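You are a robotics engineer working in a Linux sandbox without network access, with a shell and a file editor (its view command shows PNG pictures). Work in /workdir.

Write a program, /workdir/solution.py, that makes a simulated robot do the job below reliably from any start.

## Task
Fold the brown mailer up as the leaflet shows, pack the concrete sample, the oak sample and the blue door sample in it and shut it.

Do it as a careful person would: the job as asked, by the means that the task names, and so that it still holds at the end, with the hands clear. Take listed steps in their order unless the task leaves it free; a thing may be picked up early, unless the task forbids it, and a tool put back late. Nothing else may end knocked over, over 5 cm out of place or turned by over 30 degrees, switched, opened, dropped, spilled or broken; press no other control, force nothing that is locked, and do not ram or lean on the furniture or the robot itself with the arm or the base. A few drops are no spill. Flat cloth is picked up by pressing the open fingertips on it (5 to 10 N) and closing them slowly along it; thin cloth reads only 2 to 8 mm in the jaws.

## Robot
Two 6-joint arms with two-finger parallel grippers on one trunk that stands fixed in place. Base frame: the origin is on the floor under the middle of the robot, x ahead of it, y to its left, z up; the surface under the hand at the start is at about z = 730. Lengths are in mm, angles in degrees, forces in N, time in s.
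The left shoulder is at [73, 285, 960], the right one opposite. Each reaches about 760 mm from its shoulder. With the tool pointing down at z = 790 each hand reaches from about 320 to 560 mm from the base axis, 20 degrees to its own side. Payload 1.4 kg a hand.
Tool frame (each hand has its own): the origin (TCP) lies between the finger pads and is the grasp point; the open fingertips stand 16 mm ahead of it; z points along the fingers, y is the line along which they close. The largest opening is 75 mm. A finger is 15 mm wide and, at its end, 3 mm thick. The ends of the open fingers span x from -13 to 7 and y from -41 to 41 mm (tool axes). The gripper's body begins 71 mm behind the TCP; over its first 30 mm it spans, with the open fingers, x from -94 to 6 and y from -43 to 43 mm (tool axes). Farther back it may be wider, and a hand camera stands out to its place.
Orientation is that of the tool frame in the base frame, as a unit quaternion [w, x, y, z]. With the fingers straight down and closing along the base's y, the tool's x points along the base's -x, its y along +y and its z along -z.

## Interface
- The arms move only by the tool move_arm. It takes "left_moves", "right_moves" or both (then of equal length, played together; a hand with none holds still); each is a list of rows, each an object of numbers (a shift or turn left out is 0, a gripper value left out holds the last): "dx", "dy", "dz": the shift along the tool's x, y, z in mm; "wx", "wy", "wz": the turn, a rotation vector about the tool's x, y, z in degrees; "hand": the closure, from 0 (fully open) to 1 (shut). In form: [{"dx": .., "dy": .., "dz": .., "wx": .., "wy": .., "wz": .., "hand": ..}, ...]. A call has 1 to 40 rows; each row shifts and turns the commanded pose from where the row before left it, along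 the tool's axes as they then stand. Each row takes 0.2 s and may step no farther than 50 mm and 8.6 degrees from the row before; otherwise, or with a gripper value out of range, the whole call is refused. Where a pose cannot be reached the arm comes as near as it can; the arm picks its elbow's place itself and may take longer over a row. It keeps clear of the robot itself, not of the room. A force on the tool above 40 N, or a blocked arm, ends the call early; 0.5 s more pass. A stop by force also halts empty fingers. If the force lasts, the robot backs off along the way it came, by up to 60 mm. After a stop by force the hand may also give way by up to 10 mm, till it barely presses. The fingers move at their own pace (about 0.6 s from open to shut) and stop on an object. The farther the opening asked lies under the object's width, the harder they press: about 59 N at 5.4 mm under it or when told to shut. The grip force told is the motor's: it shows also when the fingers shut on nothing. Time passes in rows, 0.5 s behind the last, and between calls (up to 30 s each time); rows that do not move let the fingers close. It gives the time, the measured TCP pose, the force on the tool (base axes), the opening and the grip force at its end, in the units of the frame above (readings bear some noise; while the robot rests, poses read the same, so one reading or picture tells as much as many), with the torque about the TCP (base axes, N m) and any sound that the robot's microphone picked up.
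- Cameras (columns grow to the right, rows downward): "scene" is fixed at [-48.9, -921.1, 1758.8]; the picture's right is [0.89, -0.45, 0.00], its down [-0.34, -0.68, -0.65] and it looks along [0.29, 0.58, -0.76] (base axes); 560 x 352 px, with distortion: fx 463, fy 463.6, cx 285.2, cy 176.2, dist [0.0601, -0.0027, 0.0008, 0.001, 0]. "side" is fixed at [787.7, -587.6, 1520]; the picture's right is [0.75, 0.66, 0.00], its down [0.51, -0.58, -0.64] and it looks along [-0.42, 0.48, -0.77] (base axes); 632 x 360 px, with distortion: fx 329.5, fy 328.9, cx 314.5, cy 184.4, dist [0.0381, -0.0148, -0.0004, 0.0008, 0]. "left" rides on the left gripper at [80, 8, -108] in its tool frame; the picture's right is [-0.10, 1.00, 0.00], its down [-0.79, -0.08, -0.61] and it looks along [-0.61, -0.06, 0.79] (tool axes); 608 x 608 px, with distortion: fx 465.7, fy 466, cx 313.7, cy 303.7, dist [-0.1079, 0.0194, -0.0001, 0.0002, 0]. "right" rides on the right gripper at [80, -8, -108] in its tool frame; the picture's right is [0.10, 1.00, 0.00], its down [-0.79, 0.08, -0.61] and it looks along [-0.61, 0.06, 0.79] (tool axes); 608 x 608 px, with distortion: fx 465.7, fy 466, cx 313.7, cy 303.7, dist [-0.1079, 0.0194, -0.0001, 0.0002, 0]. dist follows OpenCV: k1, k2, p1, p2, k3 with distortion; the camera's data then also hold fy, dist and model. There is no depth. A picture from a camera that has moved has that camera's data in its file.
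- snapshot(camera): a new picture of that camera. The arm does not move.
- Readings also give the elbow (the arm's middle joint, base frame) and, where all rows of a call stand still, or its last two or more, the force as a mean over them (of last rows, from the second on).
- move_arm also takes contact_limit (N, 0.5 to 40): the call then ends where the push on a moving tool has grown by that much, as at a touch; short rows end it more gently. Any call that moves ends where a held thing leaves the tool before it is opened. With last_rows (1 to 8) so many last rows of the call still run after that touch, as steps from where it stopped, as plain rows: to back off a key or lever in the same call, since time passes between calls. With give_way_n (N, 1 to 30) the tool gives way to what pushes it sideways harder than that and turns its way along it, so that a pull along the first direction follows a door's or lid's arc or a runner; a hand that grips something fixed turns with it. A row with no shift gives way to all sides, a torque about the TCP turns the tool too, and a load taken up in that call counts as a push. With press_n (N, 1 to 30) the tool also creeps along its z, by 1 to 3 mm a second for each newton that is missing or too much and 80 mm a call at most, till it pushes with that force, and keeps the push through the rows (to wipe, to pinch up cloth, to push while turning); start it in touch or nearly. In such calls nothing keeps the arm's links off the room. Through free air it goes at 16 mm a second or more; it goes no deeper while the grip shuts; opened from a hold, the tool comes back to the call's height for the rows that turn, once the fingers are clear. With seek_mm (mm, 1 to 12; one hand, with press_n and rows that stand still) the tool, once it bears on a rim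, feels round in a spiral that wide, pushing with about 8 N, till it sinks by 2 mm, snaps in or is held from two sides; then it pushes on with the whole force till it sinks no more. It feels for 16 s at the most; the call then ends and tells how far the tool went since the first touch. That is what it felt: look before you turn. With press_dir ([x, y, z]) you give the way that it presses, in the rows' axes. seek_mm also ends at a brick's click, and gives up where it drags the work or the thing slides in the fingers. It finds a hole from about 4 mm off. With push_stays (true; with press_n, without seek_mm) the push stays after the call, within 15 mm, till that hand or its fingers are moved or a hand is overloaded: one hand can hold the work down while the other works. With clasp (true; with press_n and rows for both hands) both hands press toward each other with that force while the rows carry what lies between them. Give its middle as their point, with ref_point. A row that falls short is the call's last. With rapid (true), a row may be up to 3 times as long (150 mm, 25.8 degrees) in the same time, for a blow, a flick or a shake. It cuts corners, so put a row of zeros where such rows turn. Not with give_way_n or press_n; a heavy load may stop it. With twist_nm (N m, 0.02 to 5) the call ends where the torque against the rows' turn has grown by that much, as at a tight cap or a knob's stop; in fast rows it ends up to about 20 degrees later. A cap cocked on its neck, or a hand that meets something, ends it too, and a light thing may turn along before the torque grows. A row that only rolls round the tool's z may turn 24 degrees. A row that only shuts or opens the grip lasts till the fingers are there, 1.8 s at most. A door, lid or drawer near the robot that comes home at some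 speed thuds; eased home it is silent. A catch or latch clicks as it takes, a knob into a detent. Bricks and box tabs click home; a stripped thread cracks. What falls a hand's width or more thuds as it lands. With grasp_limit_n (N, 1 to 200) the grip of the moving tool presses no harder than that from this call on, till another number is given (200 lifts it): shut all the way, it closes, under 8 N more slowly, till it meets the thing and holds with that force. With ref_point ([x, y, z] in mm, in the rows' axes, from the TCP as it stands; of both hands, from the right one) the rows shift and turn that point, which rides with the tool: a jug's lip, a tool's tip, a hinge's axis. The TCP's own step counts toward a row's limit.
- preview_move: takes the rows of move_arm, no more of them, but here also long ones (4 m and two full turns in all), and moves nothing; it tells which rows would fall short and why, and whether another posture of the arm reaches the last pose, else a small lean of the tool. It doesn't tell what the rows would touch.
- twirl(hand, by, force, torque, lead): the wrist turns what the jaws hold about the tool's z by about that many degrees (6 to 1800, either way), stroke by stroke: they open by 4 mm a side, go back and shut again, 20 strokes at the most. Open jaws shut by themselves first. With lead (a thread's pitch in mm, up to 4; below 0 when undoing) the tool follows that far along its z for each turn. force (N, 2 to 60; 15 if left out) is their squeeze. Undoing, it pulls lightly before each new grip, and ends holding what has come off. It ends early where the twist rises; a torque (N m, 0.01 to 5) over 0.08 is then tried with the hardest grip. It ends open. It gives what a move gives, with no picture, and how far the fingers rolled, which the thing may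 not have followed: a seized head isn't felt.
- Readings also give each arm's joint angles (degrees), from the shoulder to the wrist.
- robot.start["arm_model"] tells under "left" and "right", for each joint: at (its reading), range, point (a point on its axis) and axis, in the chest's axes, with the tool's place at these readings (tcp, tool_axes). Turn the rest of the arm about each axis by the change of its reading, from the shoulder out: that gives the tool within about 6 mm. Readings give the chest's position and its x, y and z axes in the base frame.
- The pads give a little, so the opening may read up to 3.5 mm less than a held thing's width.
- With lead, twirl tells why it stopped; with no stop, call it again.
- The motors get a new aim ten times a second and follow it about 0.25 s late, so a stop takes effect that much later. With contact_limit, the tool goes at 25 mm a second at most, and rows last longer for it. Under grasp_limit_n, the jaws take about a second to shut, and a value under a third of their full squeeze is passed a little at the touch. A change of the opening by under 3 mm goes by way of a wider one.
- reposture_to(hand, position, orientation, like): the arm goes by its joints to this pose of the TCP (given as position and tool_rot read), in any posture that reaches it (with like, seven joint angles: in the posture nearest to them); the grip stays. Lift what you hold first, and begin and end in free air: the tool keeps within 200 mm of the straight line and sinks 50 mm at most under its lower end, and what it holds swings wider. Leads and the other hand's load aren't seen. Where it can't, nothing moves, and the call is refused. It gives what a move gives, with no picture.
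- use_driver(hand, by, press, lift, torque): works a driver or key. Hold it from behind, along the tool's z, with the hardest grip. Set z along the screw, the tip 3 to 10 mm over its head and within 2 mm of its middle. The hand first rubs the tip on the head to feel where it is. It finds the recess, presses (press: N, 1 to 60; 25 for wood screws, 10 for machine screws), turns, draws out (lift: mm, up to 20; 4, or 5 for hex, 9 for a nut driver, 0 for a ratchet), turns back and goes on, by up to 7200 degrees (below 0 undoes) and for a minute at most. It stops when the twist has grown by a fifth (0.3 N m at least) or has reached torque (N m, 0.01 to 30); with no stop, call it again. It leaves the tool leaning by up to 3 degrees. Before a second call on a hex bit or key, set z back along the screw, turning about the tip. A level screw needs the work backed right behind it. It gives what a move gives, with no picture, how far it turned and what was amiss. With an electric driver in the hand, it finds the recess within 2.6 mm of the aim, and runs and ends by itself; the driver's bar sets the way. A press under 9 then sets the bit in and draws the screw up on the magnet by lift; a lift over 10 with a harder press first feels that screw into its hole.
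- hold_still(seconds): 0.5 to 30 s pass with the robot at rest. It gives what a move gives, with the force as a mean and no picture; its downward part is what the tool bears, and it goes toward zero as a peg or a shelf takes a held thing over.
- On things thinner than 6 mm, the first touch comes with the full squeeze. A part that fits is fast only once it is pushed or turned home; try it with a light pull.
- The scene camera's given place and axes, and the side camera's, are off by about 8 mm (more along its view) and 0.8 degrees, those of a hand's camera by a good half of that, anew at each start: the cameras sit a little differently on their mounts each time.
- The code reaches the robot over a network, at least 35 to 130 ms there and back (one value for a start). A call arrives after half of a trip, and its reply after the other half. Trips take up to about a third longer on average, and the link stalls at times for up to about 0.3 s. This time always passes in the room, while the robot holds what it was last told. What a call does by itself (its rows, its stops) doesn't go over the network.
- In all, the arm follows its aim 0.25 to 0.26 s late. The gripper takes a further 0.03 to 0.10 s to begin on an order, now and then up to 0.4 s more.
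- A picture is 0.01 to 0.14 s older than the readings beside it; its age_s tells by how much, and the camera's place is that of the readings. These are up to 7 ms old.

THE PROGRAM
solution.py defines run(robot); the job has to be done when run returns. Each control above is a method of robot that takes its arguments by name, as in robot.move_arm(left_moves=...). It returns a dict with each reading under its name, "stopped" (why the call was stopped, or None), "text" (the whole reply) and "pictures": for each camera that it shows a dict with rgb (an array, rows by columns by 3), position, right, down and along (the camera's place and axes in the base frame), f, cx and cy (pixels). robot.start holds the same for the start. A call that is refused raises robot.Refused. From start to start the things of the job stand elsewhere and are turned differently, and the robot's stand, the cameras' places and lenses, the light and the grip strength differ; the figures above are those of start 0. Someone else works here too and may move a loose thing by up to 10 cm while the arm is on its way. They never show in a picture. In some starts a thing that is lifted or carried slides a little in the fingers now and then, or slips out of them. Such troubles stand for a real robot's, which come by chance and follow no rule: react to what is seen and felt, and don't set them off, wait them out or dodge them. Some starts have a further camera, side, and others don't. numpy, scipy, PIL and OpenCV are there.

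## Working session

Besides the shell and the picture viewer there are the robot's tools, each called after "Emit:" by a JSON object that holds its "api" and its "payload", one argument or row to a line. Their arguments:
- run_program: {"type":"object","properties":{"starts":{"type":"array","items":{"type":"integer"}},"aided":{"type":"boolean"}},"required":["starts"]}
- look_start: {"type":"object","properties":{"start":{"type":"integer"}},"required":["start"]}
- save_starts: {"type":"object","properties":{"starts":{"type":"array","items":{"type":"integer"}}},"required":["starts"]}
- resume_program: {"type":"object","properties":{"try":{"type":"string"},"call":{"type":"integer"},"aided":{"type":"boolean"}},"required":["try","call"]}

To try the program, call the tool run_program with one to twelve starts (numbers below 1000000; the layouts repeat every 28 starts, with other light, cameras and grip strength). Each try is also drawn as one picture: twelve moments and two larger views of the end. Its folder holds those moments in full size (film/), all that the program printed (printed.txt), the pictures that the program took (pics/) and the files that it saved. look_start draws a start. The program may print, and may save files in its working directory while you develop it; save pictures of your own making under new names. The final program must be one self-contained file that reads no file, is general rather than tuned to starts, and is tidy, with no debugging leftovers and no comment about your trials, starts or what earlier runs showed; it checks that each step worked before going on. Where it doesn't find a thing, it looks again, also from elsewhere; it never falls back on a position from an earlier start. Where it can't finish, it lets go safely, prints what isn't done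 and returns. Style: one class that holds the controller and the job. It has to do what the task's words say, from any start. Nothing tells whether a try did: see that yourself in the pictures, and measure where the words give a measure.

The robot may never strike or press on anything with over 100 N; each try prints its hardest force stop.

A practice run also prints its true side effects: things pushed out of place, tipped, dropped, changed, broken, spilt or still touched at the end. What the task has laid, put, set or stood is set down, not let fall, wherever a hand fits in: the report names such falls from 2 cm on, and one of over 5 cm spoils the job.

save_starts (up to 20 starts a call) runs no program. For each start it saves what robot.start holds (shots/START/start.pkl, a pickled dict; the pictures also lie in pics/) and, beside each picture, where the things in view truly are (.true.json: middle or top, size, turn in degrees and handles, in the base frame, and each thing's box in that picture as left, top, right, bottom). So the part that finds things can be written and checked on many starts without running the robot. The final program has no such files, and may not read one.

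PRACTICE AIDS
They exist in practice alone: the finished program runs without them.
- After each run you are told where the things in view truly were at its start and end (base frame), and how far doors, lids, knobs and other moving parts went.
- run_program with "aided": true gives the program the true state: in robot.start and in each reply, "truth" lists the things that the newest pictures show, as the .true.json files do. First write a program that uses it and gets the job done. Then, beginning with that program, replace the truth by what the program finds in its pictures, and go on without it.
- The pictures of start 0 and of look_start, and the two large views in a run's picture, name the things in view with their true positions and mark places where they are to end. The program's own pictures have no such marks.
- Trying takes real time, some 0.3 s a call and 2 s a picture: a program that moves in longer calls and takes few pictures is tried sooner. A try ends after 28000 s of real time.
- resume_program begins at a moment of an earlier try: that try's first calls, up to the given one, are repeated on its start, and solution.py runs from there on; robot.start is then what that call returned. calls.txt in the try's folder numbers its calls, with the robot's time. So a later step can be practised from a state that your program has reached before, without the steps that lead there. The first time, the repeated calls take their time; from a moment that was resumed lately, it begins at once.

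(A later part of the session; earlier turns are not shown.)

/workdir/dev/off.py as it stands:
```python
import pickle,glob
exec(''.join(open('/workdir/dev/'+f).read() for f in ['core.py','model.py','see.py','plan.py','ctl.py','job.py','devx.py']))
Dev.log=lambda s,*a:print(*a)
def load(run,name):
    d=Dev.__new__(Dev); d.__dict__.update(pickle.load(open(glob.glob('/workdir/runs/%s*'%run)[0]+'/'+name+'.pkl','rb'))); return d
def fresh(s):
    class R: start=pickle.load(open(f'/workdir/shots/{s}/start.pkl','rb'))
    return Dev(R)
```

Emit:
{"api": "run_program", "payload": {
  "starts": [104,132,160,188,159,161,162,163],
  "aided": true
}}

```text
start 104: the program ran to its end; ended at 1386 s after 780 calls; force stops 1, the hardest at 40 N; side effects: none; picture: runs/086_start104/film.png
truly, at the start (base frame, mm): brown mailer middle [250.0, -352.0, 731.0], turned 139.0 degrees; concrete sample middle [272.0, 1.0, 738.0], turned -116.0 degrees; brown mailer inside top [248.0, -355.0, 733.0], turned 139.0 degrees; oak sample middle [385.0, -34.0, 738.0], turned -144.0 degrees; blue door sample middle [409.0, -147.0, 738.0], turned 61.0 degrees; soap pump flange middle [491.0, 181.0, 760.0], turned -135.0 degrees; brown mailer back wall middle [187.0, -427.0, 731.0], turned to -0.0 degrees (shut 90.0, open 0.0); brown mailer front wall middle [314.0, -278.0, 731.0], turned to 0.0 degrees (shut 90.0, open 0.0); brown mailer left outer wall middle [357.0, -443.0, 731.0], turned to 0.0 degrees (shut 90.0, open 0.0); spout bush middle [407.0, 124.0, 747.0], turned -135.0 degrees; brown mailer left back ear middle [285.0, -508.0, 731.0], turned to 0.0 degrees (shut 90.0, open 0.0); brown mailer right outer wall middle [144.0, -261.0, 731.0], turned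 to 0.0 degrees (shut 90.0, open 0.0); brown mailer left front ear middle [410.0, -362.0, 731.0], turned to -0.0 degrees (shut 90.0, open 0.0); soap pump middle [541.0, 131.0, 778.0], turned -135.0 degrees; brown mailer right back ear middle [91.0, -342.0, 731.0], turned to 0.0 degrees (shut 90.0, open 0.0); brown mailer left wall top middle [387.0, -469.0, 731.0], turned to 0.0 degrees (shut 90.0, open 0.0)
truly, at the end (base frame, mm): brown mailer middle [357.0, -63.0, 731.0], turned -106.0 degrees; concrete sample middle [371.0, -1.0, 741.0], turned 69.0 degrees; brown mailer inside top [361.0, -64.0, 733.0], turned -106.0 degrees; oak sample middle [339.0, -120.0, 741.0], turned 79.0 degrees; blue door sample middle [355.0, -60.0, 741.0], turned 74.0 degrees; brown mailer left wall top middle [384.0, 34.0, 805.0], turned to 84.1 degrees (shut 90.0, open 0.0); brown mailer right wall top middle [329.0, -159.0, 805.0], turned to 83.5 degrees (shut 90.0, open 0.0); brown mailer left front ear middle [350.0, 44.0, 768.0], turned to 89.5 degrees (shut 90.0, open 0.0); brown mailer left lid wing middle [383.0, 25.0, 775.0], turned to 90.5 degrees (shut 90.0, open 0.0); brown mailer left outer wall middle [385.0, 37.0, 768.0], turned to 89.7 degrees (shut 90.0, open 0.0); brown mailer left inner wall middle [383.0, 30.0, 769.0], turned to 95.3 degrees (shut 90.0, open 0.0); brown mailer right lid wing middle [333.0, -151.0, 775.0], turned to 91.5 degrees (shut 90.0, open 0.0); brown mailer right outer wall middle [328.0, -162.0, 768.0], turned to 89.7 degrees (shut 90.0, open 0.0); spout bush middle [407.0, 124.0, 747.0], turned -135.0 degrees; brown mailer right inner wall middle [330.0, -155.0, 769.0], turned to 95.9 degrees (shut 90.0, open 0.0); brown mailer lid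 middle [357.0, -63.0, 802.0], turned to 91.2 degrees (shut 90.0, open 0.0)
truly, parts that move: brown mailer back wall turns from 90 (shut) to 0 (open) degrees: -0 at the start, -0 to 91.1 on the way, 91 at the end; brown mailer front wall turns from 90 (shut) to 0 (open) degrees: 0 at the start, 0 to 147.3 on the way, 86.8 at the end; brown mailer left outer wall turns from 90 (shut) to 0 (open) degrees: 0 at the start, -0.1 to 90.4 on the way, 89.7 at the end; brown mailer left back ear turns from 90 (shut) to 0 (open) degrees: 0 at the start, -1.2 to 155.7 on the way, 89.6 at the end; brown mailer right outer wall turns from 90 (shut) to 0 (open) degrees: 0 at the start, -0.1 to 90.4 on the way, 89.7 at the end; brown mailer left front ear turns from 90 (shut) to 0 (open) degrees: -0 at the start, -27.9 to 147.5 on the way, 89.5 at the end; brown mailer right back ear turns from 90 (shut) to 0 (open) degrees: 0 at the start, -3.4 to 156.4 on the way, 89.6 at the end; brown mailer left wall top turns from 90 (shut) to 0 (open) degrees: 0 at the start, 0 to 99 on the way, 84.1 at the end
While I tried to move the samples out of the blank's way: stopped in row 9 (right hand): the held thing left the tool; the commanded pose is now the measured one
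While I tried to roll the left side wall: stopped in row 6 (left hand): the force on the tool passed its limit at 40 N (the readings are from after the stop); the commanded pose is now the measured one
The mailer is folded, packed and shut.
t1386 {'front': 87, 'Rfe': 90, 'Ro': 90, 'Lfe': 90, 'back': 91, 'Lo': 90, 'Rt': 84, 'Rbe': 90, 'Lt': 84, 'Li': 95, 'Ri': 96, 'Lbe': 90, 'Rw': 92, 'lid': 91, 'tuck': 88, 'Lw': 90}

start 132: the program ran to its end; ended at 914 s after 528 calls; force stops 0; side effects: none; picture: runs/086_start132/film.png
truly, at the start (base frame, mm): brown mailer middle [250.0, -352.0, 731.0], turned 139.0 degrees; concrete sample middle [272.0, 1.0, 738.0], turned -116.0 degrees; brown mailer inside top [248.0, -355.0, 733.0], turned 139.0 degrees; oak sample middle [385.0, -34.0, 738.0], turned -144.0 degrees; blue door sample middle [409.0, -147.0, 738.0], turned 61.0 degrees; brown mailer right front ear middle [216.0, -196.0, 731.0], turned to -0.0 degrees (shut 90.0, open 0.0); brown mailer front wall middle [314.0, -278.0, 731.0], turned to 0.0 degrees (shut 90.0, open 0.0); brown mailer right outer wall middle [144.0, -261.0, 731.0], turned to 0.0 degrees (shut 90.0, open 0.0); brown mailer back wall middle [187.0, -427.0, 731.0], turned to -0.0 degrees (shut 90.0, open 0.0); spout bush middle [407.0, 124.0, 747.0], turned -135.0 degrees; brown mailer right wall top middle [114.0, -235.0, 731.0], turned to 0.0 degrees (shut 90.0, open 0.0); spout trim ring middle [456.0, 74.0, 736.0], turned -135.0 degrees; soap nozzle middle [511.0, 0.0, 742.0], turned 35.0 degrees; brown mailer left outer wall middle [357.0, -443.0, 731.0], turned to 0.0 degrees (shut 90.0, open 0.0); brown mailer right inner wall middle [84.0, -210.0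, 731.0], turned to 0.0 degrees (shut 90.0, open 0.0); brown mailer left front ear middle [410.0, -362.0, 731.0], turned to -0.0 degrees (shut 90.0, open 0.0)
truly, at the end (base frame, mm): brown mailer middle [432.0, -184.0, 731.0], turned -71.0 degrees; concrete sample middle [-48.0, -644.0, 738.0], turned -17.0 degrees; brown mailer inside top [436.0, -183.0, 733.0], turned -71.0 degrees; oak sample middle [59.0, -699.0, 738.0], turned 0.0 degrees; blue door sample middle [165.0, -687.0, 738.0], turned 15.0 degrees; brown mailer tuck flap middle [498.0, -162.0, 955.0], turned to 16.2 degrees (shut 90.0, open 0.0); brown mailer front wall middle [371.0, -205.0, 768.0], turned to 84.4 degrees (shut 90.0, open 0.0); brown mailer left lid wing middle [466.0, -46.0, 863.0], turned to 0.1 degrees (shut 90.0, open 0.0); brown mailer right front ear middle [430.0, -293.0, 769.0], turned to 85.5 degrees (shut 90.0, open 0.0); brown mailer lid middle [505.0, -159.0, 863.0], turned to 10.0 degrees (shut 90.0, open 0.0); brown mailer right lid wing middle [548.0, -270.0, 863.0], turned to -9.0 degrees (shut 90.0, open 0.0); spout bush middle [407.0, 124.0, 747.0], turned -135.0 degrees; brown mailer left inner wall middle [362.0, 22.0, 741.0], turned to 14.1 degrees (shut 90.0, open 0.0); brown mailer left front ear middle [364.0, -99.0, 769.0], turned to 84.1 degrees (shut 90.0, open 0.0); soap pump flange middle [491.0, 181.0, 760.0], turned -135.0 degrees; brown mailer right back ear middle [504.0, -265.0, 771.0], turned to 89.7 degrees (shut 90.0, open 0.0)
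truly, parts that move: brown mailer right front ear turns from 90 (shut) to 0 (open) degrees: -0 at the start, -20.8 to 147 on the way, 85.5 at the end; brown mailer front wall turns from 90 (shut) to 0 (open) degrees: 0 at the start, 0 to 144.2 on the way, 84.4 at the end; brown mailer right outer wall turns from 90 (shut) to 0 (open) degrees: 0 at the start, -0.1 to 0.3 on the way, 0.1 at the end; brown mailer back wall turns from 90 (shut) to 0 (open) degrees: -0 at the start, -0 to 86.4 on the way, 78.8 at the end; brown mailer right wall top turns from 90 (shut) to 0 (open) degrees: 0 at the start, -0.4 to 11.8 on the way, 0.7 at the end; brown mailer left outer wall turns from 90 (shut) to 0 (open) degrees: 0 at the start, -0.1 to 0.4 on the way, 0.1 at the end; brown mailer right inner wall turns from 90 (shut) to 0 (open) degrees: 0 at the start, -0.2 to 37.4 on the way, 14.8 at the end; brown mailer left front ear turns from 90 (shut) to 0 (open) degrees: -0 at the start, -20.8 to 148.1 on the way, 84.1 at the end
The finger slipped off a flap's edge.
The finger slipped off a flap's edge.
While I tried to roll the left side wall: a pose was out of reach
While I tried to roll the left side wall: a pose was out of reach
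While I tried to roll the left side wall: a pose was out of reach
Stopped: I could not roll the left side wall. Not done: folding the mailer, packing the samples, shutting the mailer.
t914 {'Rfe': 86, 'front': 84, 'Rt': 1, 'Ri': 15, 'Lfe': 84, 'back': 79, 'Lt': 1, 'Lbe': 88, 'Li': 14, 'Rw': -9, 'lid': 10, 'tuck': 16, 'Rbe': 90}

start 160: the program ran to its end; ended at 1379 s after 758 calls; force stops 0; side effects: none; picture: runs/086_start160/film.png
truly, at the start (base frame, mm): brown mailer middle [250.0, -352.0, 731.0], turned 139.0 degrees; concrete sample middle [272.0, 1.0, 738.0], turned -116.0 degrees; brown mailer inside top [248.0, -355.0, 733.0], turned 139.0 degrees; oak sample middle [385.0, -35.0, 738.0], turned -144.0 degrees; blue door sample middle [409.0, -147.0, 738.0], turned 61.0 degrees; brown mailer left outer wall middle [357.0, -443.0, 731.0], turned to 0.0 degrees (shut 90.0, open 0.0); brown mailer left wall top middle [387.0, -469.0, 731.0], turned to 0.0 degrees (shut 90.0, open 0.0); brown mailer left front ear middle [410.0, -362.0, 731.0], turned to -0.0 degrees (shut 90.0, open 0.0); brown mailer left back ear middle [284.0, -509.0, 731.0], turned to 0.0 degrees (shut 90.0, open 0.0); brown mailer front wall middle [314.0, -278.0, 731.0], turned to 0.0 degrees (shut 90.0, open 0.0); brown mailer back wall middle [186.0, -427.0, 731.0], turned to -0.0 degrees (shut 90.0, open 0.0); brown mailer left inner wall middle [417.0, -495.0, 731.0], turned to 0.0 degrees (shut 90.0, open 0.0); spout bush middle [407.0, 124.0, 747.0], turned -135.0 degrees; spout trim ring middle [456.0, 74.0, 736.0], turned -135.0 degrees; brown mailer left lid wing middle [214.0, -578.0, 731.0], turned to 0.0 degrees (shut 90.0, open 0.0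); brown mailer right front ear middle [216.0, -196.0, 731.0], turned to -0.0 degrees (shut 90.0, open 0.0)
truly, at the end (base frame, mm): brown mailer middle [368.0, -66.0, 731.0], turned -105.0 degrees; concrete sample middle [377.0, -7.0, 741.0], turned 73.0 degrees; brown mailer inside top [372.0, -67.0, 733.0], turned -105.0 degrees; oak sample middle [350.0, -124.0, 741.0], turned 80.0 degrees; blue door sample middle [364.0, -65.0, 741.0], turned 75.0 degrees; brown mailer left wall top middle [394.0, 31.0, 805.0], turned to 84.7 degrees (shut 90.0, open 0.0); brown mailer right wall top middle [342.0, -163.0, 805.0], turned to 83.0 degrees (shut 90.0, open 0.0); brown mailer left front ear middle [360.0, 40.0, 768.0], turned to 89.5 degrees (shut 90.0, open 0.0); brown mailer left lid wing middle [393.0, 23.0, 775.0], turned to 89.2 degrees (shut 90.0, open 0.0); brown mailer left outer wall middle [395.0, 34.0, 768.0], turned to 89.6 degrees (shut 90.0, open 0.0); brown mailer right lid wing middle [346.0, -154.0, 775.0], turned to 91.6 degrees (shut 90.0, open 0.0); brown mailer right outer wall middle [341.0, -166.0, 768.0], turned to 89.7 degrees (shut 90.0, open 0.0); brown mailer left inner wall middle [393.0, 27.0, 769.0], turned to 94.8 degrees (shut 90.0, open 0.0); brown mailer right front ear middle [308.0, -153.0, 768.0], turned to 89.5 degrees (shut 90.0, open 0.0); brown mailer right inner wall middle [343.0, -159.0, 769.0], turned to 96.4 degrees (shut 90.0, open 0.0); spout bush middle [410.0, 122.0, 747.0], turned -133.0 degrees
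truly, parts that move: brown mailer left outer wall turns from 90 (shut) to 0 (open) degrees: 0 at the start, -0.5 to 90.3 on the way, 89.6 at the end; brown mailer left wall top turns from 90 (shut) to 0 (open) degrees: 0 at the start, 0 to 98.7 on the way, 84.7 at the end; brown mailer left front ear turns from 90 (shut) to 0 (open) degrees: -0 at the start, -27.9 to 151.1 on the way, 89.5 at the end; brown mailer left back ear turns from 90 (shut) to 0 (open) degrees: 0 at the start, -1.2 to 152.8 on the way, 89.6 at the end; brown mailer front wall turns from 90 (shut) to 0 (open) degrees: 0 at the start, 0 to 146.9 on the way, 86.8 at the end; brown mailer back wall turns from 90 (shut) to 0 (open) degrees: -0 at the start, -0 to 91.1 on the way, 91 at the end; brown mailer left inner wall turns from 90 (shut) to 0 (open) degrees: 0 at the start, 0 to 111.2 on the way, 94.8 at the end; brown mailer left lid wing turns from 90 (shut) to 0 (open) degrees: 0 at the start, 0 to 166.1 on the way, 89.2 at the end
While I tried to move the samples out of the blank's way: stopped in row 14 (right hand): the held thing left the tool; the commanded pose is now the measured one
While I tried to roll the left side wall: a pose was out of reach
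The mailer is folded, packed and shut.
t1379 {'Rfe': 90, 'front': 87, 'Lfe': 90, 'back': 91, 'Lo': 90, 'Lt': 85, 'Ro': 90, 'Li': 95, 'Ri': 96, 'Rbe': 90, 'Rt': 83, 'Lbe': 90, 'lid': 91, 'Rw': 92, 'Lw': 89, 'tuck': 88}

start 188: the program ran to its end; ended at 1328 s after 735 calls; force stops 1, the hardest at 40 N; side effects: tap bush tipped; tap bush was pushed out of place; picture: runs/086_start188/film.png
truly, at the start (base frame, mm): brown mailer middle [250.0, -352.0, 731.0], turned 139.0 degrees; concrete sample middle [272.0, 1.0, 738.0], turned -116.0 degrees; brown mailer inside top [248.0, -355.0, 733.0], turned 139.0 degrees; oak sample middle [385.0, -35.0, 738.0], turned -144.0 degrees; blue door sample middle [409.0, -147.0, 738.0], turned 61.0 degrees; brown mailer front wall middle [314.0, -278.0, 731.0], turned to 0.0 degrees (shut 90.0, open 0.0); brown mailer back wall middle [186.0, -427.0, 731.0], turned to -0.0 degrees (shut 90.0, open 0.0); brown mailer right outer wall middle [144.0, -261.0, 731.0], turned to 0.0 degrees (shut 90.0, open 0.0); brown mailer right front ear middle [216.0, -196.0, 731.0], turned to -0.0 degrees (shut 90.0, open 0.0); brown mailer left outer wall middle [357.0, -443.0, 731.0], turned to 0.0 degrees (shut 90.0, open 0.0); brown mailer left front ear middle [410.0, -362.0, 731.0], turned to -0.0 degrees (shut 90.0, open 0.0); brown mailer right wall top middle [114.0, -235.0, 731.0], turned to 0.0 degrees (shut 90.0, open 0.0); soap pump flange middle [491.0, 180.0, 760.0], turned -135.0 degrees; brown mailer left back ear middle [284.0, -509.0, 731.0], turned to 0.0 degrees (shut 90.0, open 0.0); brown mailer left wall top middle [387.0, -469.0, 731.0], turned to 0.0 degrees (shut 90.0, open 0.0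); brown mailer lid middle [124.0, -500.0, 731.0], turned to -0.0 degrees (shut 90.0, open 0.0)
truly, at the end (base frame, mm): brown mailer middle [359.0, -66.0, 731.0], turned -105.0 degrees; concrete sample middle [372.0, -6.0, 741.0], turned 73.0 degrees; brown mailer inside top [363.0, -67.0, 733.0], turned -105.0 degrees; oak sample middle [338.0, -123.0, 741.0], turned 79.0 degrees; blue door sample middle [356.0, -64.0, 741.0], turned 75.0 degrees; brown mailer left wall top middle [385.0, 31.0, 805.0], turned to 84.7 degrees (shut 90.0, open 0.0); brown mailer right wall top middle [333.0, -163.0, 805.0], turned to 82.3 degrees (shut 90.0, open 0.0); brown mailer left front ear middle [350.0, 40.0, 768.0], turned to 89.5 degrees (shut 90.0, open 0.0); brown mailer left lid wing middle [384.0, 23.0, 775.0], turned to 89.4 degrees (shut 90.0, open 0.0); brown mailer left outer wall middle [386.0, 34.0, 768.0], turned to 89.6 degrees (shut 90.0, open 0.0); brown mailer left inner wall middle [384.0, 27.0, 769.0], turned to 94.7 degrees (shut 90.0, open 0.0); brown mailer right lid wing middle [336.0, -155.0, 775.0], turned to 91.1 degrees (shut 90.0, open 0.0); brown mailer right outer wall middle [332.0, -166.0, 768.0], turned to 89.7 degrees (shut 90.0, open 0.0); brown mailer right front ear middle [298.0, -153.0, 768.0], turned to 89.5 degrees (shut 90.0, open 0.0); brown mailer right inner wall middle [334.0, -159.0, 769.0], turned to 97.0 degrees (shut 90.0, open 0.0); brown mailer lid middle [359.0, -66.0, 802.0], turned to 91.2 degrees (shut 90.0, open 0.0)
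truly, parts that move: brown mailer front wall turns from 90 (shut) to 0 (open) degrees: 0 at the start, -0.3 to 147.2 on the way, 86.6 at the end; brown mailer back wall turns from 90 (shut) to 0 (open) degrees: -0 at the start, -0 to 91.1 on the way, 91 at the end; brown mailer right outer wall turns from 90 (shut) to 0 (open) degrees: 0 at the start, -0.1 to 90.3 on the way, 89.7 at the end; brown mailer right front ear turns from 90 (shut) to 0 (open) degrees: -0 at the start, -27.9 to 146.4 on the way, 89.5 at the end; brown mailer left outer wall turns from 90 (shut) to 0 (open) degrees: 0 at the start, -0.3 to 90.3 on the way, 89.6 at the end; brown mailer left front ear turns from 90 (shut) to 0 (open) degrees: -0 at the start, -27.9 to 150 on the way, 89.5 at the end; brown mailer right wall top turns from 90 (shut) to 0 (open) degrees: 0 at the start, -0.4 to 98.4 on the way, 82.3 at the end; brown mailer left back ear turns from 90 (shut) to 0 (open) degrees: 0 at the start, -1.2 to 154.4 on the way, 89.6 at the end
While I tried to move the mailer: stopped in row 11 (left hand): the force on the tool passed its limit at 40 N (the readings are from after the stop); the commanded pose is now the measured one
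The mailer is folded, packed and shut.
t1328 {'front': 87, 'Rfe': 90, 'Ro': 90, 'Lfe': 90, 'back': 91, 'Lo': 90, 'Rt': 82, 'Lt': 85, 'Li': 95, 'Ri': 97, 'Rbe': 90, 'Lbe': 90, 'Rw': 91, 'lid': 91, 'tuck': 88, 'Lw': 89}

start 159: the program ran to its end; ended at 1133 s after 639 calls; force stops 1, the hardest at 40 N; side effects: none; picture: runs/086_start159/film.png
truly, at the start (base frame, mm): brown mailer middle [431.0, -119.0, 731.0], turned -110.0 degrees; concrete sample middle [376.0, 306.0, 738.0], turned -140.0 degrees; brown mailer inside top [435.0, -120.0, 733.0], turned -110.0 degrees; oak sample middle [504.0, 248.0, 738.0], turned 136.0 degrees; blue door sample middle [634.0, 187.0, 738.0], turned 118.0 degrees; brown mailer front wall middle [339.0, -86.0, 731.0], turned to 0.0 degrees (shut 90.0, open 0.0); brown mailer right front ear middle [297.0, -206.0, 731.0], turned to -0.0 degrees (shut 90.0, open 0.0); brown mailer left front ear middle [383.0, 34.0, 731.0], turned to -0.0 degrees (shut 90.0, open 0.0); soap pump flange middle [370.0, 525.0, 760.0], turned -90.0 degrees; spout bush middle [350.0, 425.0, 747.0], turned -90.0 degrees; brown mailer right outer wall middle [384.0, -250.0, 731.0], turned to -0.0 degrees (shut 90.0, open 0.0); brown mailer left outer wall middle [478.0, 13.0, 731.0], turned to 0.0 degrees (shut 90.0, open 0.0); soap pump middle [440.0, 525.0, 778.0], turned -90.0 degrees; brown mailer right wall top middle [370.0, -288.0, 731.0], turned to 0.0 degrees (shut 90.0, open 0.0); brown mailer back wall middle [523.0, -152.0, 731.0], turned to -0.0 degrees (shut 90.0, open 0.0); brown mailer left wall top middle [492.0, 51.0, 731.0], turned to 0.0 degrees (shut 90.0, open 0.0)
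truly, at the end (base frame, mm): brown mailer middle [390.0, -40.0, 731.0], turned -91.0 degrees; concrete sample middle [382.0, -99.0, 741.0], turned -90.0 degrees; brown mailer inside top [394.0, -40.0, 733.0], turned -91.0 degrees; oak sample middle [387.0, 16.0, 741.0], turned 87.0 degrees; blue door sample middle [385.0, -43.0, 741.0], turned 88.0 degrees; brown mailer left wall top middle [392.0, 60.0, 805.0], turned to 82.1 degrees (shut 90.0, open 0.0); brown mailer left front ear middle [356.0, 61.0, 768.0], turned to 89.5 degrees (shut 90.0, open 0.0); brown mailer left lid wing middle [393.0, 51.0, 775.0], turned to 91.8 degrees (shut 90.0, open 0.0); brown mailer right wall top middle [388.0, -140.0, 805.0], turned to 87.3 degrees (shut 90.0, open 0.0); brown mailer left outer wall middle [392.0, 63.0, 768.0], turned to 89.7 degrees (shut 90.0, open 0.0); brown mailer left inner wall middle [392.0, 56.0, 769.0], turned to 97.2 degrees (shut 90.0, open 0.0); brown mailer lid middle [390.0, -40.0, 802.0], turned to 91.2 degrees (shut 90.0, open 0.0); brown mailer left back ear middle [425.0, 59.0, 766.0], turned to 89.6 degrees (shut 90.0, open 0.0); brown mailer right front ear middle [352.0, -140.0, 768.0], turned to 89.5 degrees (shut 90.0, open 0.0); brown mailer front wall middle [326.0, -39.0, 768.0], turned to 86.6 degrees (shut 90.0, open 0.0); brown mailer tuck flap middle [331.0, -39.0, 767.0], turned to 88.4 degrees (shut 90.0, open 0.0)
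truly, parts that move: brown mailer front wall turns from 90 (shut) to 0 (open) degrees: 0 at the start, 0 to 147.9 on the way, 86.6 at the end; brown mailer right front ear turns from 90 (shut) to 0 (open) degrees: -0 at the start, -30.6 to 152.1 on the way, 89.5 at the end; brown mailer left front ear turns from 90 (shut) to 0 (open) degrees: -0 at the start, -30.6 to 146.6 on the way, 89.5 at the end; brown mailer right outer wall turns from 90 (shut) to 0 (open) degrees: -0 at the start, -0.7 to 90.4 on the way, 89.6 at the end; brown mailer left outer wall turns from 90 (shut) to 0 (open) degrees: 0 at the start, -0.4 to 90.4 on the way, 89.7 at the end; brown mailer right wall top turns from 90 (shut) to 0 (open) degrees: 0 at the start, -0.2 to 94.3 on the way, 87.3 at the end; brown mailer back wall turns from 90 (shut) to 0 (open) degrees: -0 at the start, -0 to 91.1 on the way, 91 at the end; brown mailer left wall top turns from 90 (shut) to 0 (open) degrees: 0 at the start, -0.8 to 95.2 on the way, 82.1 at the end
While I tried to move the samples out of the blank's way: the fingers missed the blue sample
While I tried to move the mailer: stopped in row 28 (left hand): the force on the tool passed its limit at 40 N (the readings are from after the stop); the commanded pose is now the measured one
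The mailer is folded, packed and shut.
t1133 {'front': 87, 'Rfe': 90, 'Lfe': 90, 'Ro': 90, 'Lo': 90, 'Rt': 87, 'back': 91, 'Lt': 82, 'Ri': 92, 'Rbe': 90, 'Lbe': 90, 'Li': 97, 'Lw': 92, 'lid': 91, 'Rw': 90, 'tuck': 88}

start 161: the program ran to its end; ended at 1080 s after 623 calls; force stops 1, the hardest at 40 N; side effects: none; picture: runs/086_start161/film.png
truly, at the start (base frame, mm): brown mailer middle [475.0, -92.0, 731.0], turned -134.0 degrees; concrete sample middle [354.0, 264.0, 738.0], turned -168.0 degrees; brown mailer inside top [478.0, -94.0, 733.0], turned -134.0 degrees; oak sample middle [621.0, 198.0, 738.0], turned -32.0 degrees; blue door sample middle [478.0, 176.0, 738.0], turned -69.0 degrees; brown mailer right front ear middle [317.0, -115.0, 731.0], turned to -0.0 degrees (shut 90.0, open 0.0); brown mailer right outer wall middle [377.0, -192.0, 731.0], turned to -0.0 degrees (shut 90.0, open 0.0); brown mailer front wall middle [405.0, -23.0, 731.0], turned to 0.0 degrees (shut 90.0, open 0.0); brown mailer right wall top middle [349.0, -220.0, 731.0], turned to 0.0 degrees (shut 90.0, open 0.0); soap pump flange middle [370.0, 525.0, 760.0], turned -90.0 degrees; brown mailer right inner wall middle [322.0, -248.0, 731.0], turned to 0.0 degrees (shut 90.0, open 0.0); spout bush middle [350.0, 425.0, 747.0], turned -90.0 degrees; soap pump middle [440.0, 525.0, 778.0], turned -90.0 degrees; brown mailer right back ear middle [455.0, -251.0, 731.0], turned to 0.0 degrees (shut 90.0, open 0.0); spout trim ring middle [420.0, 425.0, 736.0], turned -90.0 degrees; brown mailer back wall middle [545.0, -160.0, 731.0], turned to -0.0 degrees (shut 90.0, open 0.0)
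truly, at the end (base frame, mm): brown mailer middle [397.0, -46.0, 731.0], turned -90.0 degrees; concrete sample middle [391.0, -107.0, 741.0], turned -86.0 degrees; brown mailer inside top [401.0, -46.0, 733.0], turned -90.0 degrees; oak sample middle [389.0, 14.0, 741.0], turned -91.0 degrees; blue door sample middle [391.0, -48.0, 741.0], turned -91.0 degrees; brown mailer left wall top middle [397.0, 54.0, 805.0], turned to 82.1 degrees (shut 90.0, open 0.0); brown mailer left front ear middle [361.0, 54.0, 769.0], turned to 89.5 degrees (shut 90.0, open 0.0); brown mailer right wall top middle [397.0, -146.0, 805.0], turned to 82.5 degrees (shut 90.0, open 0.0); brown mailer left lid wing middle [398.0, 45.0, 775.0], turned to 91.4 degrees (shut 90.0, open 0.0); brown mailer left outer wall middle [397.0, 57.0, 768.0], turned to 89.7 degrees (shut 90.0, open 0.0); brown mailer left inner wall middle [397.0, 50.0, 769.0], turned to 97.3 degrees (shut 90.0, open 0.0); brown mailer right front ear middle [360.0, -146.0, 769.0], turned to 89.5 degrees (shut 90.0, open 0.0); brown mailer lid middle [397.0, -46.0, 802.0], turned to 91.2 degrees (shut 90.0, open 0.0); brown mailer left back ear middle [430.0, 54.0, 766.0], turned to 89.6 degrees (shut 90.0, open 0.0); brown mailer right outer wall middle [397.0, -150.0, 768.0], turned to 89.7 degrees (shut 90.0, open 0.0); brown mailer right lid wing middle [398.0, -138.0, 775.0], turned to 90.2 degrees (shut 90.0, open 0.0)
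truly, parts that move: brown mailer right front ear turns from 90 (shut) to 0 (open) degrees: -0 at the start, -27.9 to 152.6 on the way, 89.5 at the end; brown mailer right outer wall turns from 90 (shut) to 0 (open) degrees: -0 at the start, -0.8 to 90.4 on the way, 89.7 at the end; brown mailer front wall turns from 90 (shut) to 0 (open) degrees: 0 at the start, -0.1 to 146.6 on the way, 85.8 at the end; brown mailer right wall top turns from 90 (shut) to 0 (open) degrees: 0 at the start, -0.1 to 97.7 on the way, 82.5 at the end; brown mailer right inner wall turns from 90 (shut) to 0 (open) degrees: 0 at the start, 0 to 111.3 on the way, 96.9 at the end; brown mailer right back ear turns from 90 (shut) to 0 (open) degrees: 0 at the start, -1.3 to 152.1 on the way, 89.6 at the end; brown mailer back wall turns from 90 (shut) to 0 (open) degrees: -0 at the start, -0 to 91.1 on the way, 91 at the end; brown mailer left front ear turns from 90 (shut) to 0 (open) degrees: -0 at the start, -27.9 to 146.4 on the way, 89.5 at the end
While I tried to move the samples out of the blank's way: stopped in row 1 (left hand): the force on the tool passed its limit at 40 N (the readings are from after the stop); the commanded pose is now the measured one
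The mailer is folded, packed and shut.
t1080 {'Rfe': 90, 'Ro': 90, 'front': 86, 'Rt': 82, 'Ri': 97, 'Rbe': 90, 'back': 91, 'Lfe': 90, 'Lo': 90, 'Rw': 90, 'Lt': 82, 'Lbe': 90, 'Li': 97, 'lid': 91, 'tuck': 88, 'Lw': 91}

start 162: the program ran to its end; ended at 1067 s after 626 calls; force stops 0; side effects: none; picture: runs/086_start162/film.png
truly, at the start (base frame, mm): brown mailer middle [412.0, -156.0, 731.0], turned -141.0 degrees; concrete sample middle [260.0, 51.0, 738.0], turned -126.0 degrees; brown mailer inside top [415.0, -160.0, 733.0], turned -141.0 degrees; oak sample middle [255.0, 200.0, 738.0], turned -137.0 degrees; blue door sample middle [487.0, 205.0, 738.0], turned 34.0 degrees; brown mailer front wall middle [350.0, -81.0, 731.0], turned to 0.0 degrees (shut 90.0, open 0.0); brown mailer right front ear middle [252.0, -162.0, 731.0], turned to -0.0 degrees (shut 90.0, open 0.0); brown mailer right outer wall middle [304.0, -245.0, 731.0], turned to 0.0 degrees (shut 90.0, open 0.0); brown mailer left front ear middle [450.0, -1.0, 731.0], turned to -0.0 degrees (shut 90.0, open 0.0); brown mailer right wall top middle [273.0, -270.0, 731.0], turned to 0.0 degrees (shut 90.0, open 0.0); soap nozzle middle [361.0, 311.0, 742.0], turned 80.0 degrees; brown mailer right inner wall middle [242.0, -295.0, 731.0], turned to 0.0 degrees (shut 90.0, open 0.0); swivel spout middle [409.0, 387.0, 842.0], turned 50.0 degrees; brown mailer back wall middle [474.0, -233.0, 731.0], turned to -0.0 degrees (shut 90.0, open 0.0); spout trim ring middle [270.0, 325.0, 736.0], turned -90.0 degrees; brown mailer right back ear middle [374.0, -312.0, 731.0], turned to 0.0 degrees (shut 90.0, open 0.0)
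truly, at the end (base frame, mm): brown mailer middle [397.0, -44.0, 731.0], turned -89.0 degrees; concrete sample middle [399.0, -105.0, 741.0], turned -87.0 degrees; brown mailer inside top [401.0, -44.0, 733.0], turned -89.0 degrees; oak sample middle [398.0, 15.0, 741.0], turned -95.0 degrees; blue door sample middle [396.0, -46.0, 741.0], turned 91.0 degrees; brown mailer left wall top middle [395.0, 56.0, 805.0], turned to 83.4 degrees (shut 90.0, open 0.0); brown mailer left front ear middle [359.0, 56.0, 769.0], turned to 89.5 degrees (shut 90.0, open 0.0); brown mailer right wall top middle [399.0, -144.0, 805.0], turned to 85.1 degrees (shut 90.0, open 0.0); brown mailer left lid wing middle [397.0, 48.0, 775.0], turned to 90.1 degrees (shut 90.0, open 0.0); brown mailer left outer wall middle [395.0, 60.0, 768.0], turned to 89.7 degrees (shut 90.0, open 0.0); brown mailer left inner wall middle [396.0, 52.0, 769.0], turned to 96.0 degrees (shut 90.0, open 0.0); brown mailer lid middle [397.0, -44.0, 802.0], turned to 91.2 degrees (shut 90.0, open 0.0); brown mailer right front ear middle [363.0, -145.0, 769.0], turned to 89.5 degrees (shut 90.0, open 0.0); swivel spout middle [409.0, 387.0, 842.0], turned 50.0 degrees; brown mailer left back ear middle [429.0, 57.0, 766.0], turned to 89.6 degrees (shut 90.0, open 0.0); brown mailer front wall middle [333.0, -45.0, 768.0], turned to 86.0 degrees (shut 90.0, open 0.0)
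truly, parts that move: brown mailer front wall turns from 90 (shut) to 0 (open) degrees: 0 at the start, -0.1 to 146.5 on the way, 86 at the end; brown mailer right front ear turns from 90 (shut) to 0 (open) degrees: -0 at the start, -27.6 to 150.4 on the way, 89.5 at the end; brown mailer right outer wall turns from 90 (shut) to 0 (open) degrees: 0 at the start, -0.1 to 90.4 on the way, 89.6 at the end; brown mailer left front ear turns from 90 (shut) to 0 (open) degrees: -0 at the start, -27.6 to 150.4 on the way, 89.5 at the end; brown mailer right wall top turns from 90 (shut) to 0 (open) degrees: 0 at the start, -0.1 to 97.8 on the way, 85.1 at the end; brown mailer right inner wall turns from 90 (shut) to 0 (open) degrees: 0 at the start, 0 to 110.8 on the way, 94.3 at the end; brown mailer back wall turns from 90 (shut) to 0 (open) degrees: -0 at the start, -0 to 91.1 on the way, 91 at the end; brown mailer right back ear turns from 90 (shut) to 0 (open) degrees: 0 at the start, -1.3 to 156.7 on the way, 89.6 at the end
The mailer is folded, packed and shut.
t1067 {'Lfe': 90, 'front': 86, 'Rt': 85, 'Ri': 94, 'Ro': 90, 'Rbe': 90, 'Lo': 90, 'Rfe': 90, 'Rw': 89, 'back': 91, 'Lt': 83, 'Li': 96, 'Lbe': 90, 'Lw': 90, 'lid': 91, 'tuck': 88}

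start 163: the program ran to its end; ended at 1130 s after 650 calls; force stops 0; side effects: none; picture: runs/086_start163/film.png
truly, at the start (base frame, mm): brown mailer middle [404.0, -186.0, 731.0], turned -155.0 degrees; concrete sample middle [251.0, 102.0, 738.0], turned -29.0 degrees; brown mailer inside top [406.0, -190.0, 733.0], turned -155.0 degrees; oak sample middle [550.0, 175.0, 738.0], turned -23.0 degrees; blue door sample middle [396.0, 81.0, 738.0], turned -168.0 degrees; brown mailer right front ear middle [248.0, -153.0, 731.0], turned to -0.0 degrees (shut 90.0, open 0.0); brown mailer front wall middle [363.0, -97.0, 731.0], turned to 0.0 degrees (shut 90.0, open 0.0); brown mailer right outer wall middle [278.0, -245.0, 731.0], turned to -0.0 degrees (shut 90.0, open 0.0); soap nozzle middle [411.0, 261.0, 742.0], turned 80.0 degrees; spout bush middle [250.0, 275.0, 747.0], turned -90.0 degrees; spout trim ring middle [320.0, 275.0, 736.0], turned -90.0 degrees; brown mailer right wall top middle [242.0, -262.0, 731.0], turned to 0.0 degrees (shut 90.0, open 0.0); brown mailer left front ear middle [479.0, -44.0, 731.0], turned to -0.0 degrees (shut 90.0, open 0.0); swivel spout middle [459.0, 337.0, 842.0], turned 50.0 degrees; brown mailer right inner wall middle [206.0, -279.0, 731.0], turned to 0.0 degrees (shut 90.0, open 0.0); brown mailer right back ear middle [330.0, -328.0, 731.0], turned to 0.0 degrees (shut 90.0, open 0.0)
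truly, at the end (base frame, mm): brown mailer middle [390.0, -42.0, 731.0], turned -90.0 degrees; concrete sample middle [386.0, -100.0, 741.0], turned 95.0 degrees; brown mailer inside top [394.0, -42.0, 733.0], turned -90.0 degrees; oak sample middle [388.0, 18.0, 741.0], turned -96.0 degrees; blue door sample middle [390.0, -41.0, 741.0], turned -90.0 degrees; brown mailer left wall top middle [389.0, 58.0, 805.0], turned to 82.9 degrees (shut 90.0, open 0.0); brown mailer left front ear middle [353.0, 58.0, 769.0], turned to 89.5 degrees (shut 90.0, open 0.0); brown mailer right wall top middle [390.0, -142.0, 805.0], turned to 83.7 degrees (shut 90.0, open 0.0); brown mailer left lid wing middle [391.0, 51.0, 775.0], turned to 89.2 degrees (shut 90.0, open 0.0); brown mailer left outer wall middle [389.0, 62.0, 768.0], turned to 89.7 degrees (shut 90.0, open 0.0); brown mailer left inner wall middle [389.0, 55.0, 769.0], turned to 96.5 degrees (shut 90.0, open 0.0); swivel spout middle [459.0, 338.0, 842.0], turned 51.0 degrees; spout bush middle [250.0, 275.0, 747.0], turned -90.0 degrees; brown mailer lid middle [390.0, -42.0, 802.0], turned to 91.2 degrees (shut 90.0, open 0.0); brown mailer right front ear middle [354.0, -142.0, 769.0], turned to 89.5 degrees (shut 90.0, open 0.0); brown mailer left back ear middle [422.0, 58.0, 766.0], turned to 89.6 degrees (shut 90.0, open 0.0)
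truly, parts that move: brown mailer right front ear turns from 90 (shut) to 0 (open) degrees: -0 at the start, -25.3 to 150.4 on the way, 89.5 at the end; brown mailer front wall turns from 90 (shut) to 0 (open) degrees: 0 at the start, -0.2 to 145.8 on the way, 86 at the end; brown mailer right outer wall turns from 90 (shut) to 0 (open) degrees: -0 at the start, -0.1 to 90.3 on the way, 89.7 at the end; brown mailer right wall top turns from 90 (shut) to 0 (open) degrees: 0 at the start, -0.1 to 98.8 on the way, 83.7 at the end; brown mailer left front ear turns from 90 (shut) to 0 (open) degrees: -0 at the start, -25.3 to 149.7 on the way, 89.5 at the end; brown mailer right inner wall turns from 90 (shut) to 0 (open) degrees: 0 at the start, 0 to 111 on the way, 95.7 at the end; brown mailer right back ear turns from 90 (shut) to 0 (open) degrees: 0 at the start, -1.3 to 153.9 on the way, 89.6 at the end; brown mailer right lid wing turns from 90 (shut) to 0 (open) degrees: 0 at the start, 0 to 172 on the way, 91.4 at the end
While I tried to move the samples out of the blank's way: the fingers missed the blue sample
The mailer is folded, packed and shut.
t1130 {'front': 86, 'Lfe': 90, 'Rfe': 90, 'Rt': 84, 'Rbe': 90, 'Ro': 90, 'Ri': 96, 'Rw': 91, 'back': 91, 'Lo': 90, 'Lt': 83, 'Li': 96, 'Lbe': 90, 'lid': 91, 'tuck': 88, 'Lw': 89}
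```

```bash
cd /workdir && for k in 104 132 160 188 161; do echo == $k; grep -v "left the tool" runs/086_start$k/log.txt | grep -E -m1 -B4 -A3 "STOP" | cut -c1-230; done; cd dev; python - <<'E'
exec(open('off.py').read())
for k in (104,132,160,188):
    prev=None
    for m in 'sighted cleared flat front walls ears peeled left right packed bent'.split():
        try: t=load('086_start%d'%k,m).things
        except Exception: break
        cur={n:(*t[n]['centre'][:2],t[n]['yaw']) for n in ('spout bush','spout trim ring','soap nozzle')}
        if prev and cur!=prev: print(k,m,cur)
        prev=cur
E
```

```text
== 104
870    look>park>watch_from l(-38 360 328) e(-1 1 -0) F(-0 -1 2) w75  
870 LOOK 29 [ 430.3 -186.3   14.8] off [-2.2  0.9  0.2] n [0.9] front=86-1 Lfe=86-14 back=86+1 Rbe=86+3 Rw=-10+10 lid=-4-2 tuck=10+3
874    roll_side>slip_under>fly l(0 265 49) e(1 0 1) F(0 0 2) w0 box(-2 1 0)  
875    roll_side>slip_under l(-0 264 12) e(-0 1 0) F(1 1 2) w0  
877 STOP stopped in row 6 (left hand): the force on the tool passed its limit at 40 N (the readings are from after the stop); the commanded pose is now the measured one
879    roll_side>slip_under l(-0 241 5) e(0 0 0) F(-0 0 1) w0 box(-2 -1 0) Lo=1 Li=16 
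880    withdraw>let_go l(-0 241 5) e(0 0 0) F(0 1 0) w0  
880    withdraw>let_go l(-0 238 9) e(-0 -3 4) F(0 -1 1) w12 box(-2 -3 0) Rbe=87 Lt=5 Li=21 
== 132
830    roll_side>grip_ear>fly r(14 -100 117) e(-0 -0 1) F(1 -1 1) w52 box(-0 3 -0)  
832    roll_side>grip_ear r(54 -100 48) e(-1 0 0) F(-3 -0 0) w52  
833    roll_side>grip_ear r(55 -100 48) e(0 -0 0) F(-1 1 1) w2 back=69 
836    roll_side>grip_ear r(38 -98 38) e(-4 2 -6) F(-6 1 22) w2 box(2 2 -0) back=86 Rbe=90 
839 STOP a pose was out of reach left hand out of reach, approached as far as the arm can: row 15 (row 15: the arm would meet the other arm; short by 3.0 mm and 1.0 degrees)
841    roll_side>tip_lid_back>fly l(-16 40 279) e(0 -0 -0) F(-0 -0 0) w0 box(5 2 -0) front=84 Rbe=89 
842    withdraw>let_go l(-16 40 279) e(0 -0 -0) F(0 2 -0) w0  
843    withdraw>let_go l(-16 40 279) e(0 -0 -0) F(2 0 -1) w12  
== 160
857    roll_side>grip_ear>fly r(20 -99 120) e(3 1 3) F(-1 0 2) w52 box(-2 1 0)  
859    roll_side>grip_ear r(56 -99 50) e(0 1 2) F(-3 0 1) w52  
860    roll_side>grip_ear r(57 -99 48) e(0 1 0) F(-0 -0 1) w2 box(-1 2 -1) Rbe=89 
863    roll_side>grip_ear r(39 -98 38) e(-4 2 -6) F(-6 1 24) w2 box(2 2 -1) back=86 
867 STOP a pose was out of reach left hand out of reach, approached as far as the arm can: row 15 (row 15: the arm would meet the other arm; short by 3.0 mm and 1.0 degrees)
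868    roll_side>tip_lid_back>fly l(-16 42 279) e(0 -0 0) F(1 1 -1) w0 box(7 3 -2) Rbe=88 
869    withdraw>let_go l(-16 42 279) e(0 -0 0) F(-0 -0 -1) w0  
871    withdraw>let_go l(-16 42 279) e(0 -0 0) F(-0 0 -0) w12  
== 188
248 slide [ 350.  -258.1 -116.4] 13 13 [array([-120.,  -40.,    5.]), array([-40., 160.,   5.])]
252    drag>press_on>fly l(-128 -62 63) e(2 -2 2) F(-3 -3 -0) w0 box(-1 1 0)  
254    drag>press_on>fly r(-40 155 67) e(-1 -2 2) F(2 -3 1) w0  
256    slide_blank>drag>press_on l(-121 -43 2) e(-1 -3 -3) F(1 0 15) w0 r(-40 157 0) e(-0 -3 -5) F(0 -2 9) w0  
259 STOP stopped in row 11 (left hand): the force on the tool passed its limit at 40 N (the readings are from after the stop); the commanded pose is now the measured one
261    slide_blank>drag l(-196 -44 2) e(0 -0 0) F(0 -1 1) w0 r(-111 149 3) e(0 0 0) F(2 -2 0) w0 box(-50 -3 2) Lt=1 
262    withdraw>let_go l(-196 -44 2) e(0 -0 0) F(-0 1 1) w0  
263    withdraw>let_go l(-197 -43 2) e(-1 0 0) F(0 1 0) w12  
== 161
86    grasp>close_look>fly l(-351 181 96) e(-1 0 2) F(1 0 -0) w69  
86 close concrete [351.5 267.  101.2] -2,3/-1 0.88
88    transfer>grasp l(-330 168 31) e(1 1 1) F(-0 0 -0) w69  
89    transfer>grasp l(-331 168 13) e(-1 0 7) F(-3 -5 28) w68  
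90 STOP stopped in row 1 (left hand): the force on the tool passed its limit at 40 N (the readings are from after the stop); the commanded pose is now the measured one
92    transfer>grasp l(-319 182 17) e(0 0 1) F(-2 -1 1) w10  
93    prepare>despite_trouble l(-319 182 17) e(0 0 0) F(-0 0 -0) w52  
94    prepare>despite_trouble l(-320 182 115) e(0 0 -2) F(1 0 -1) w52  
160 left {'spout bush': (410.0, 122.0, -133.0), 'spout trim ring': (456.0, 74.0, -135.0), 'soap nozzle': (511.0, 0.0, 35.0)}
188 left {'spout bush': (411.0, 104.0, -161.0), 'spout trim ring': (456.0, 74.0, -135.0), 'soap nozzle': (511.0, 0.0, 35.0)}
```

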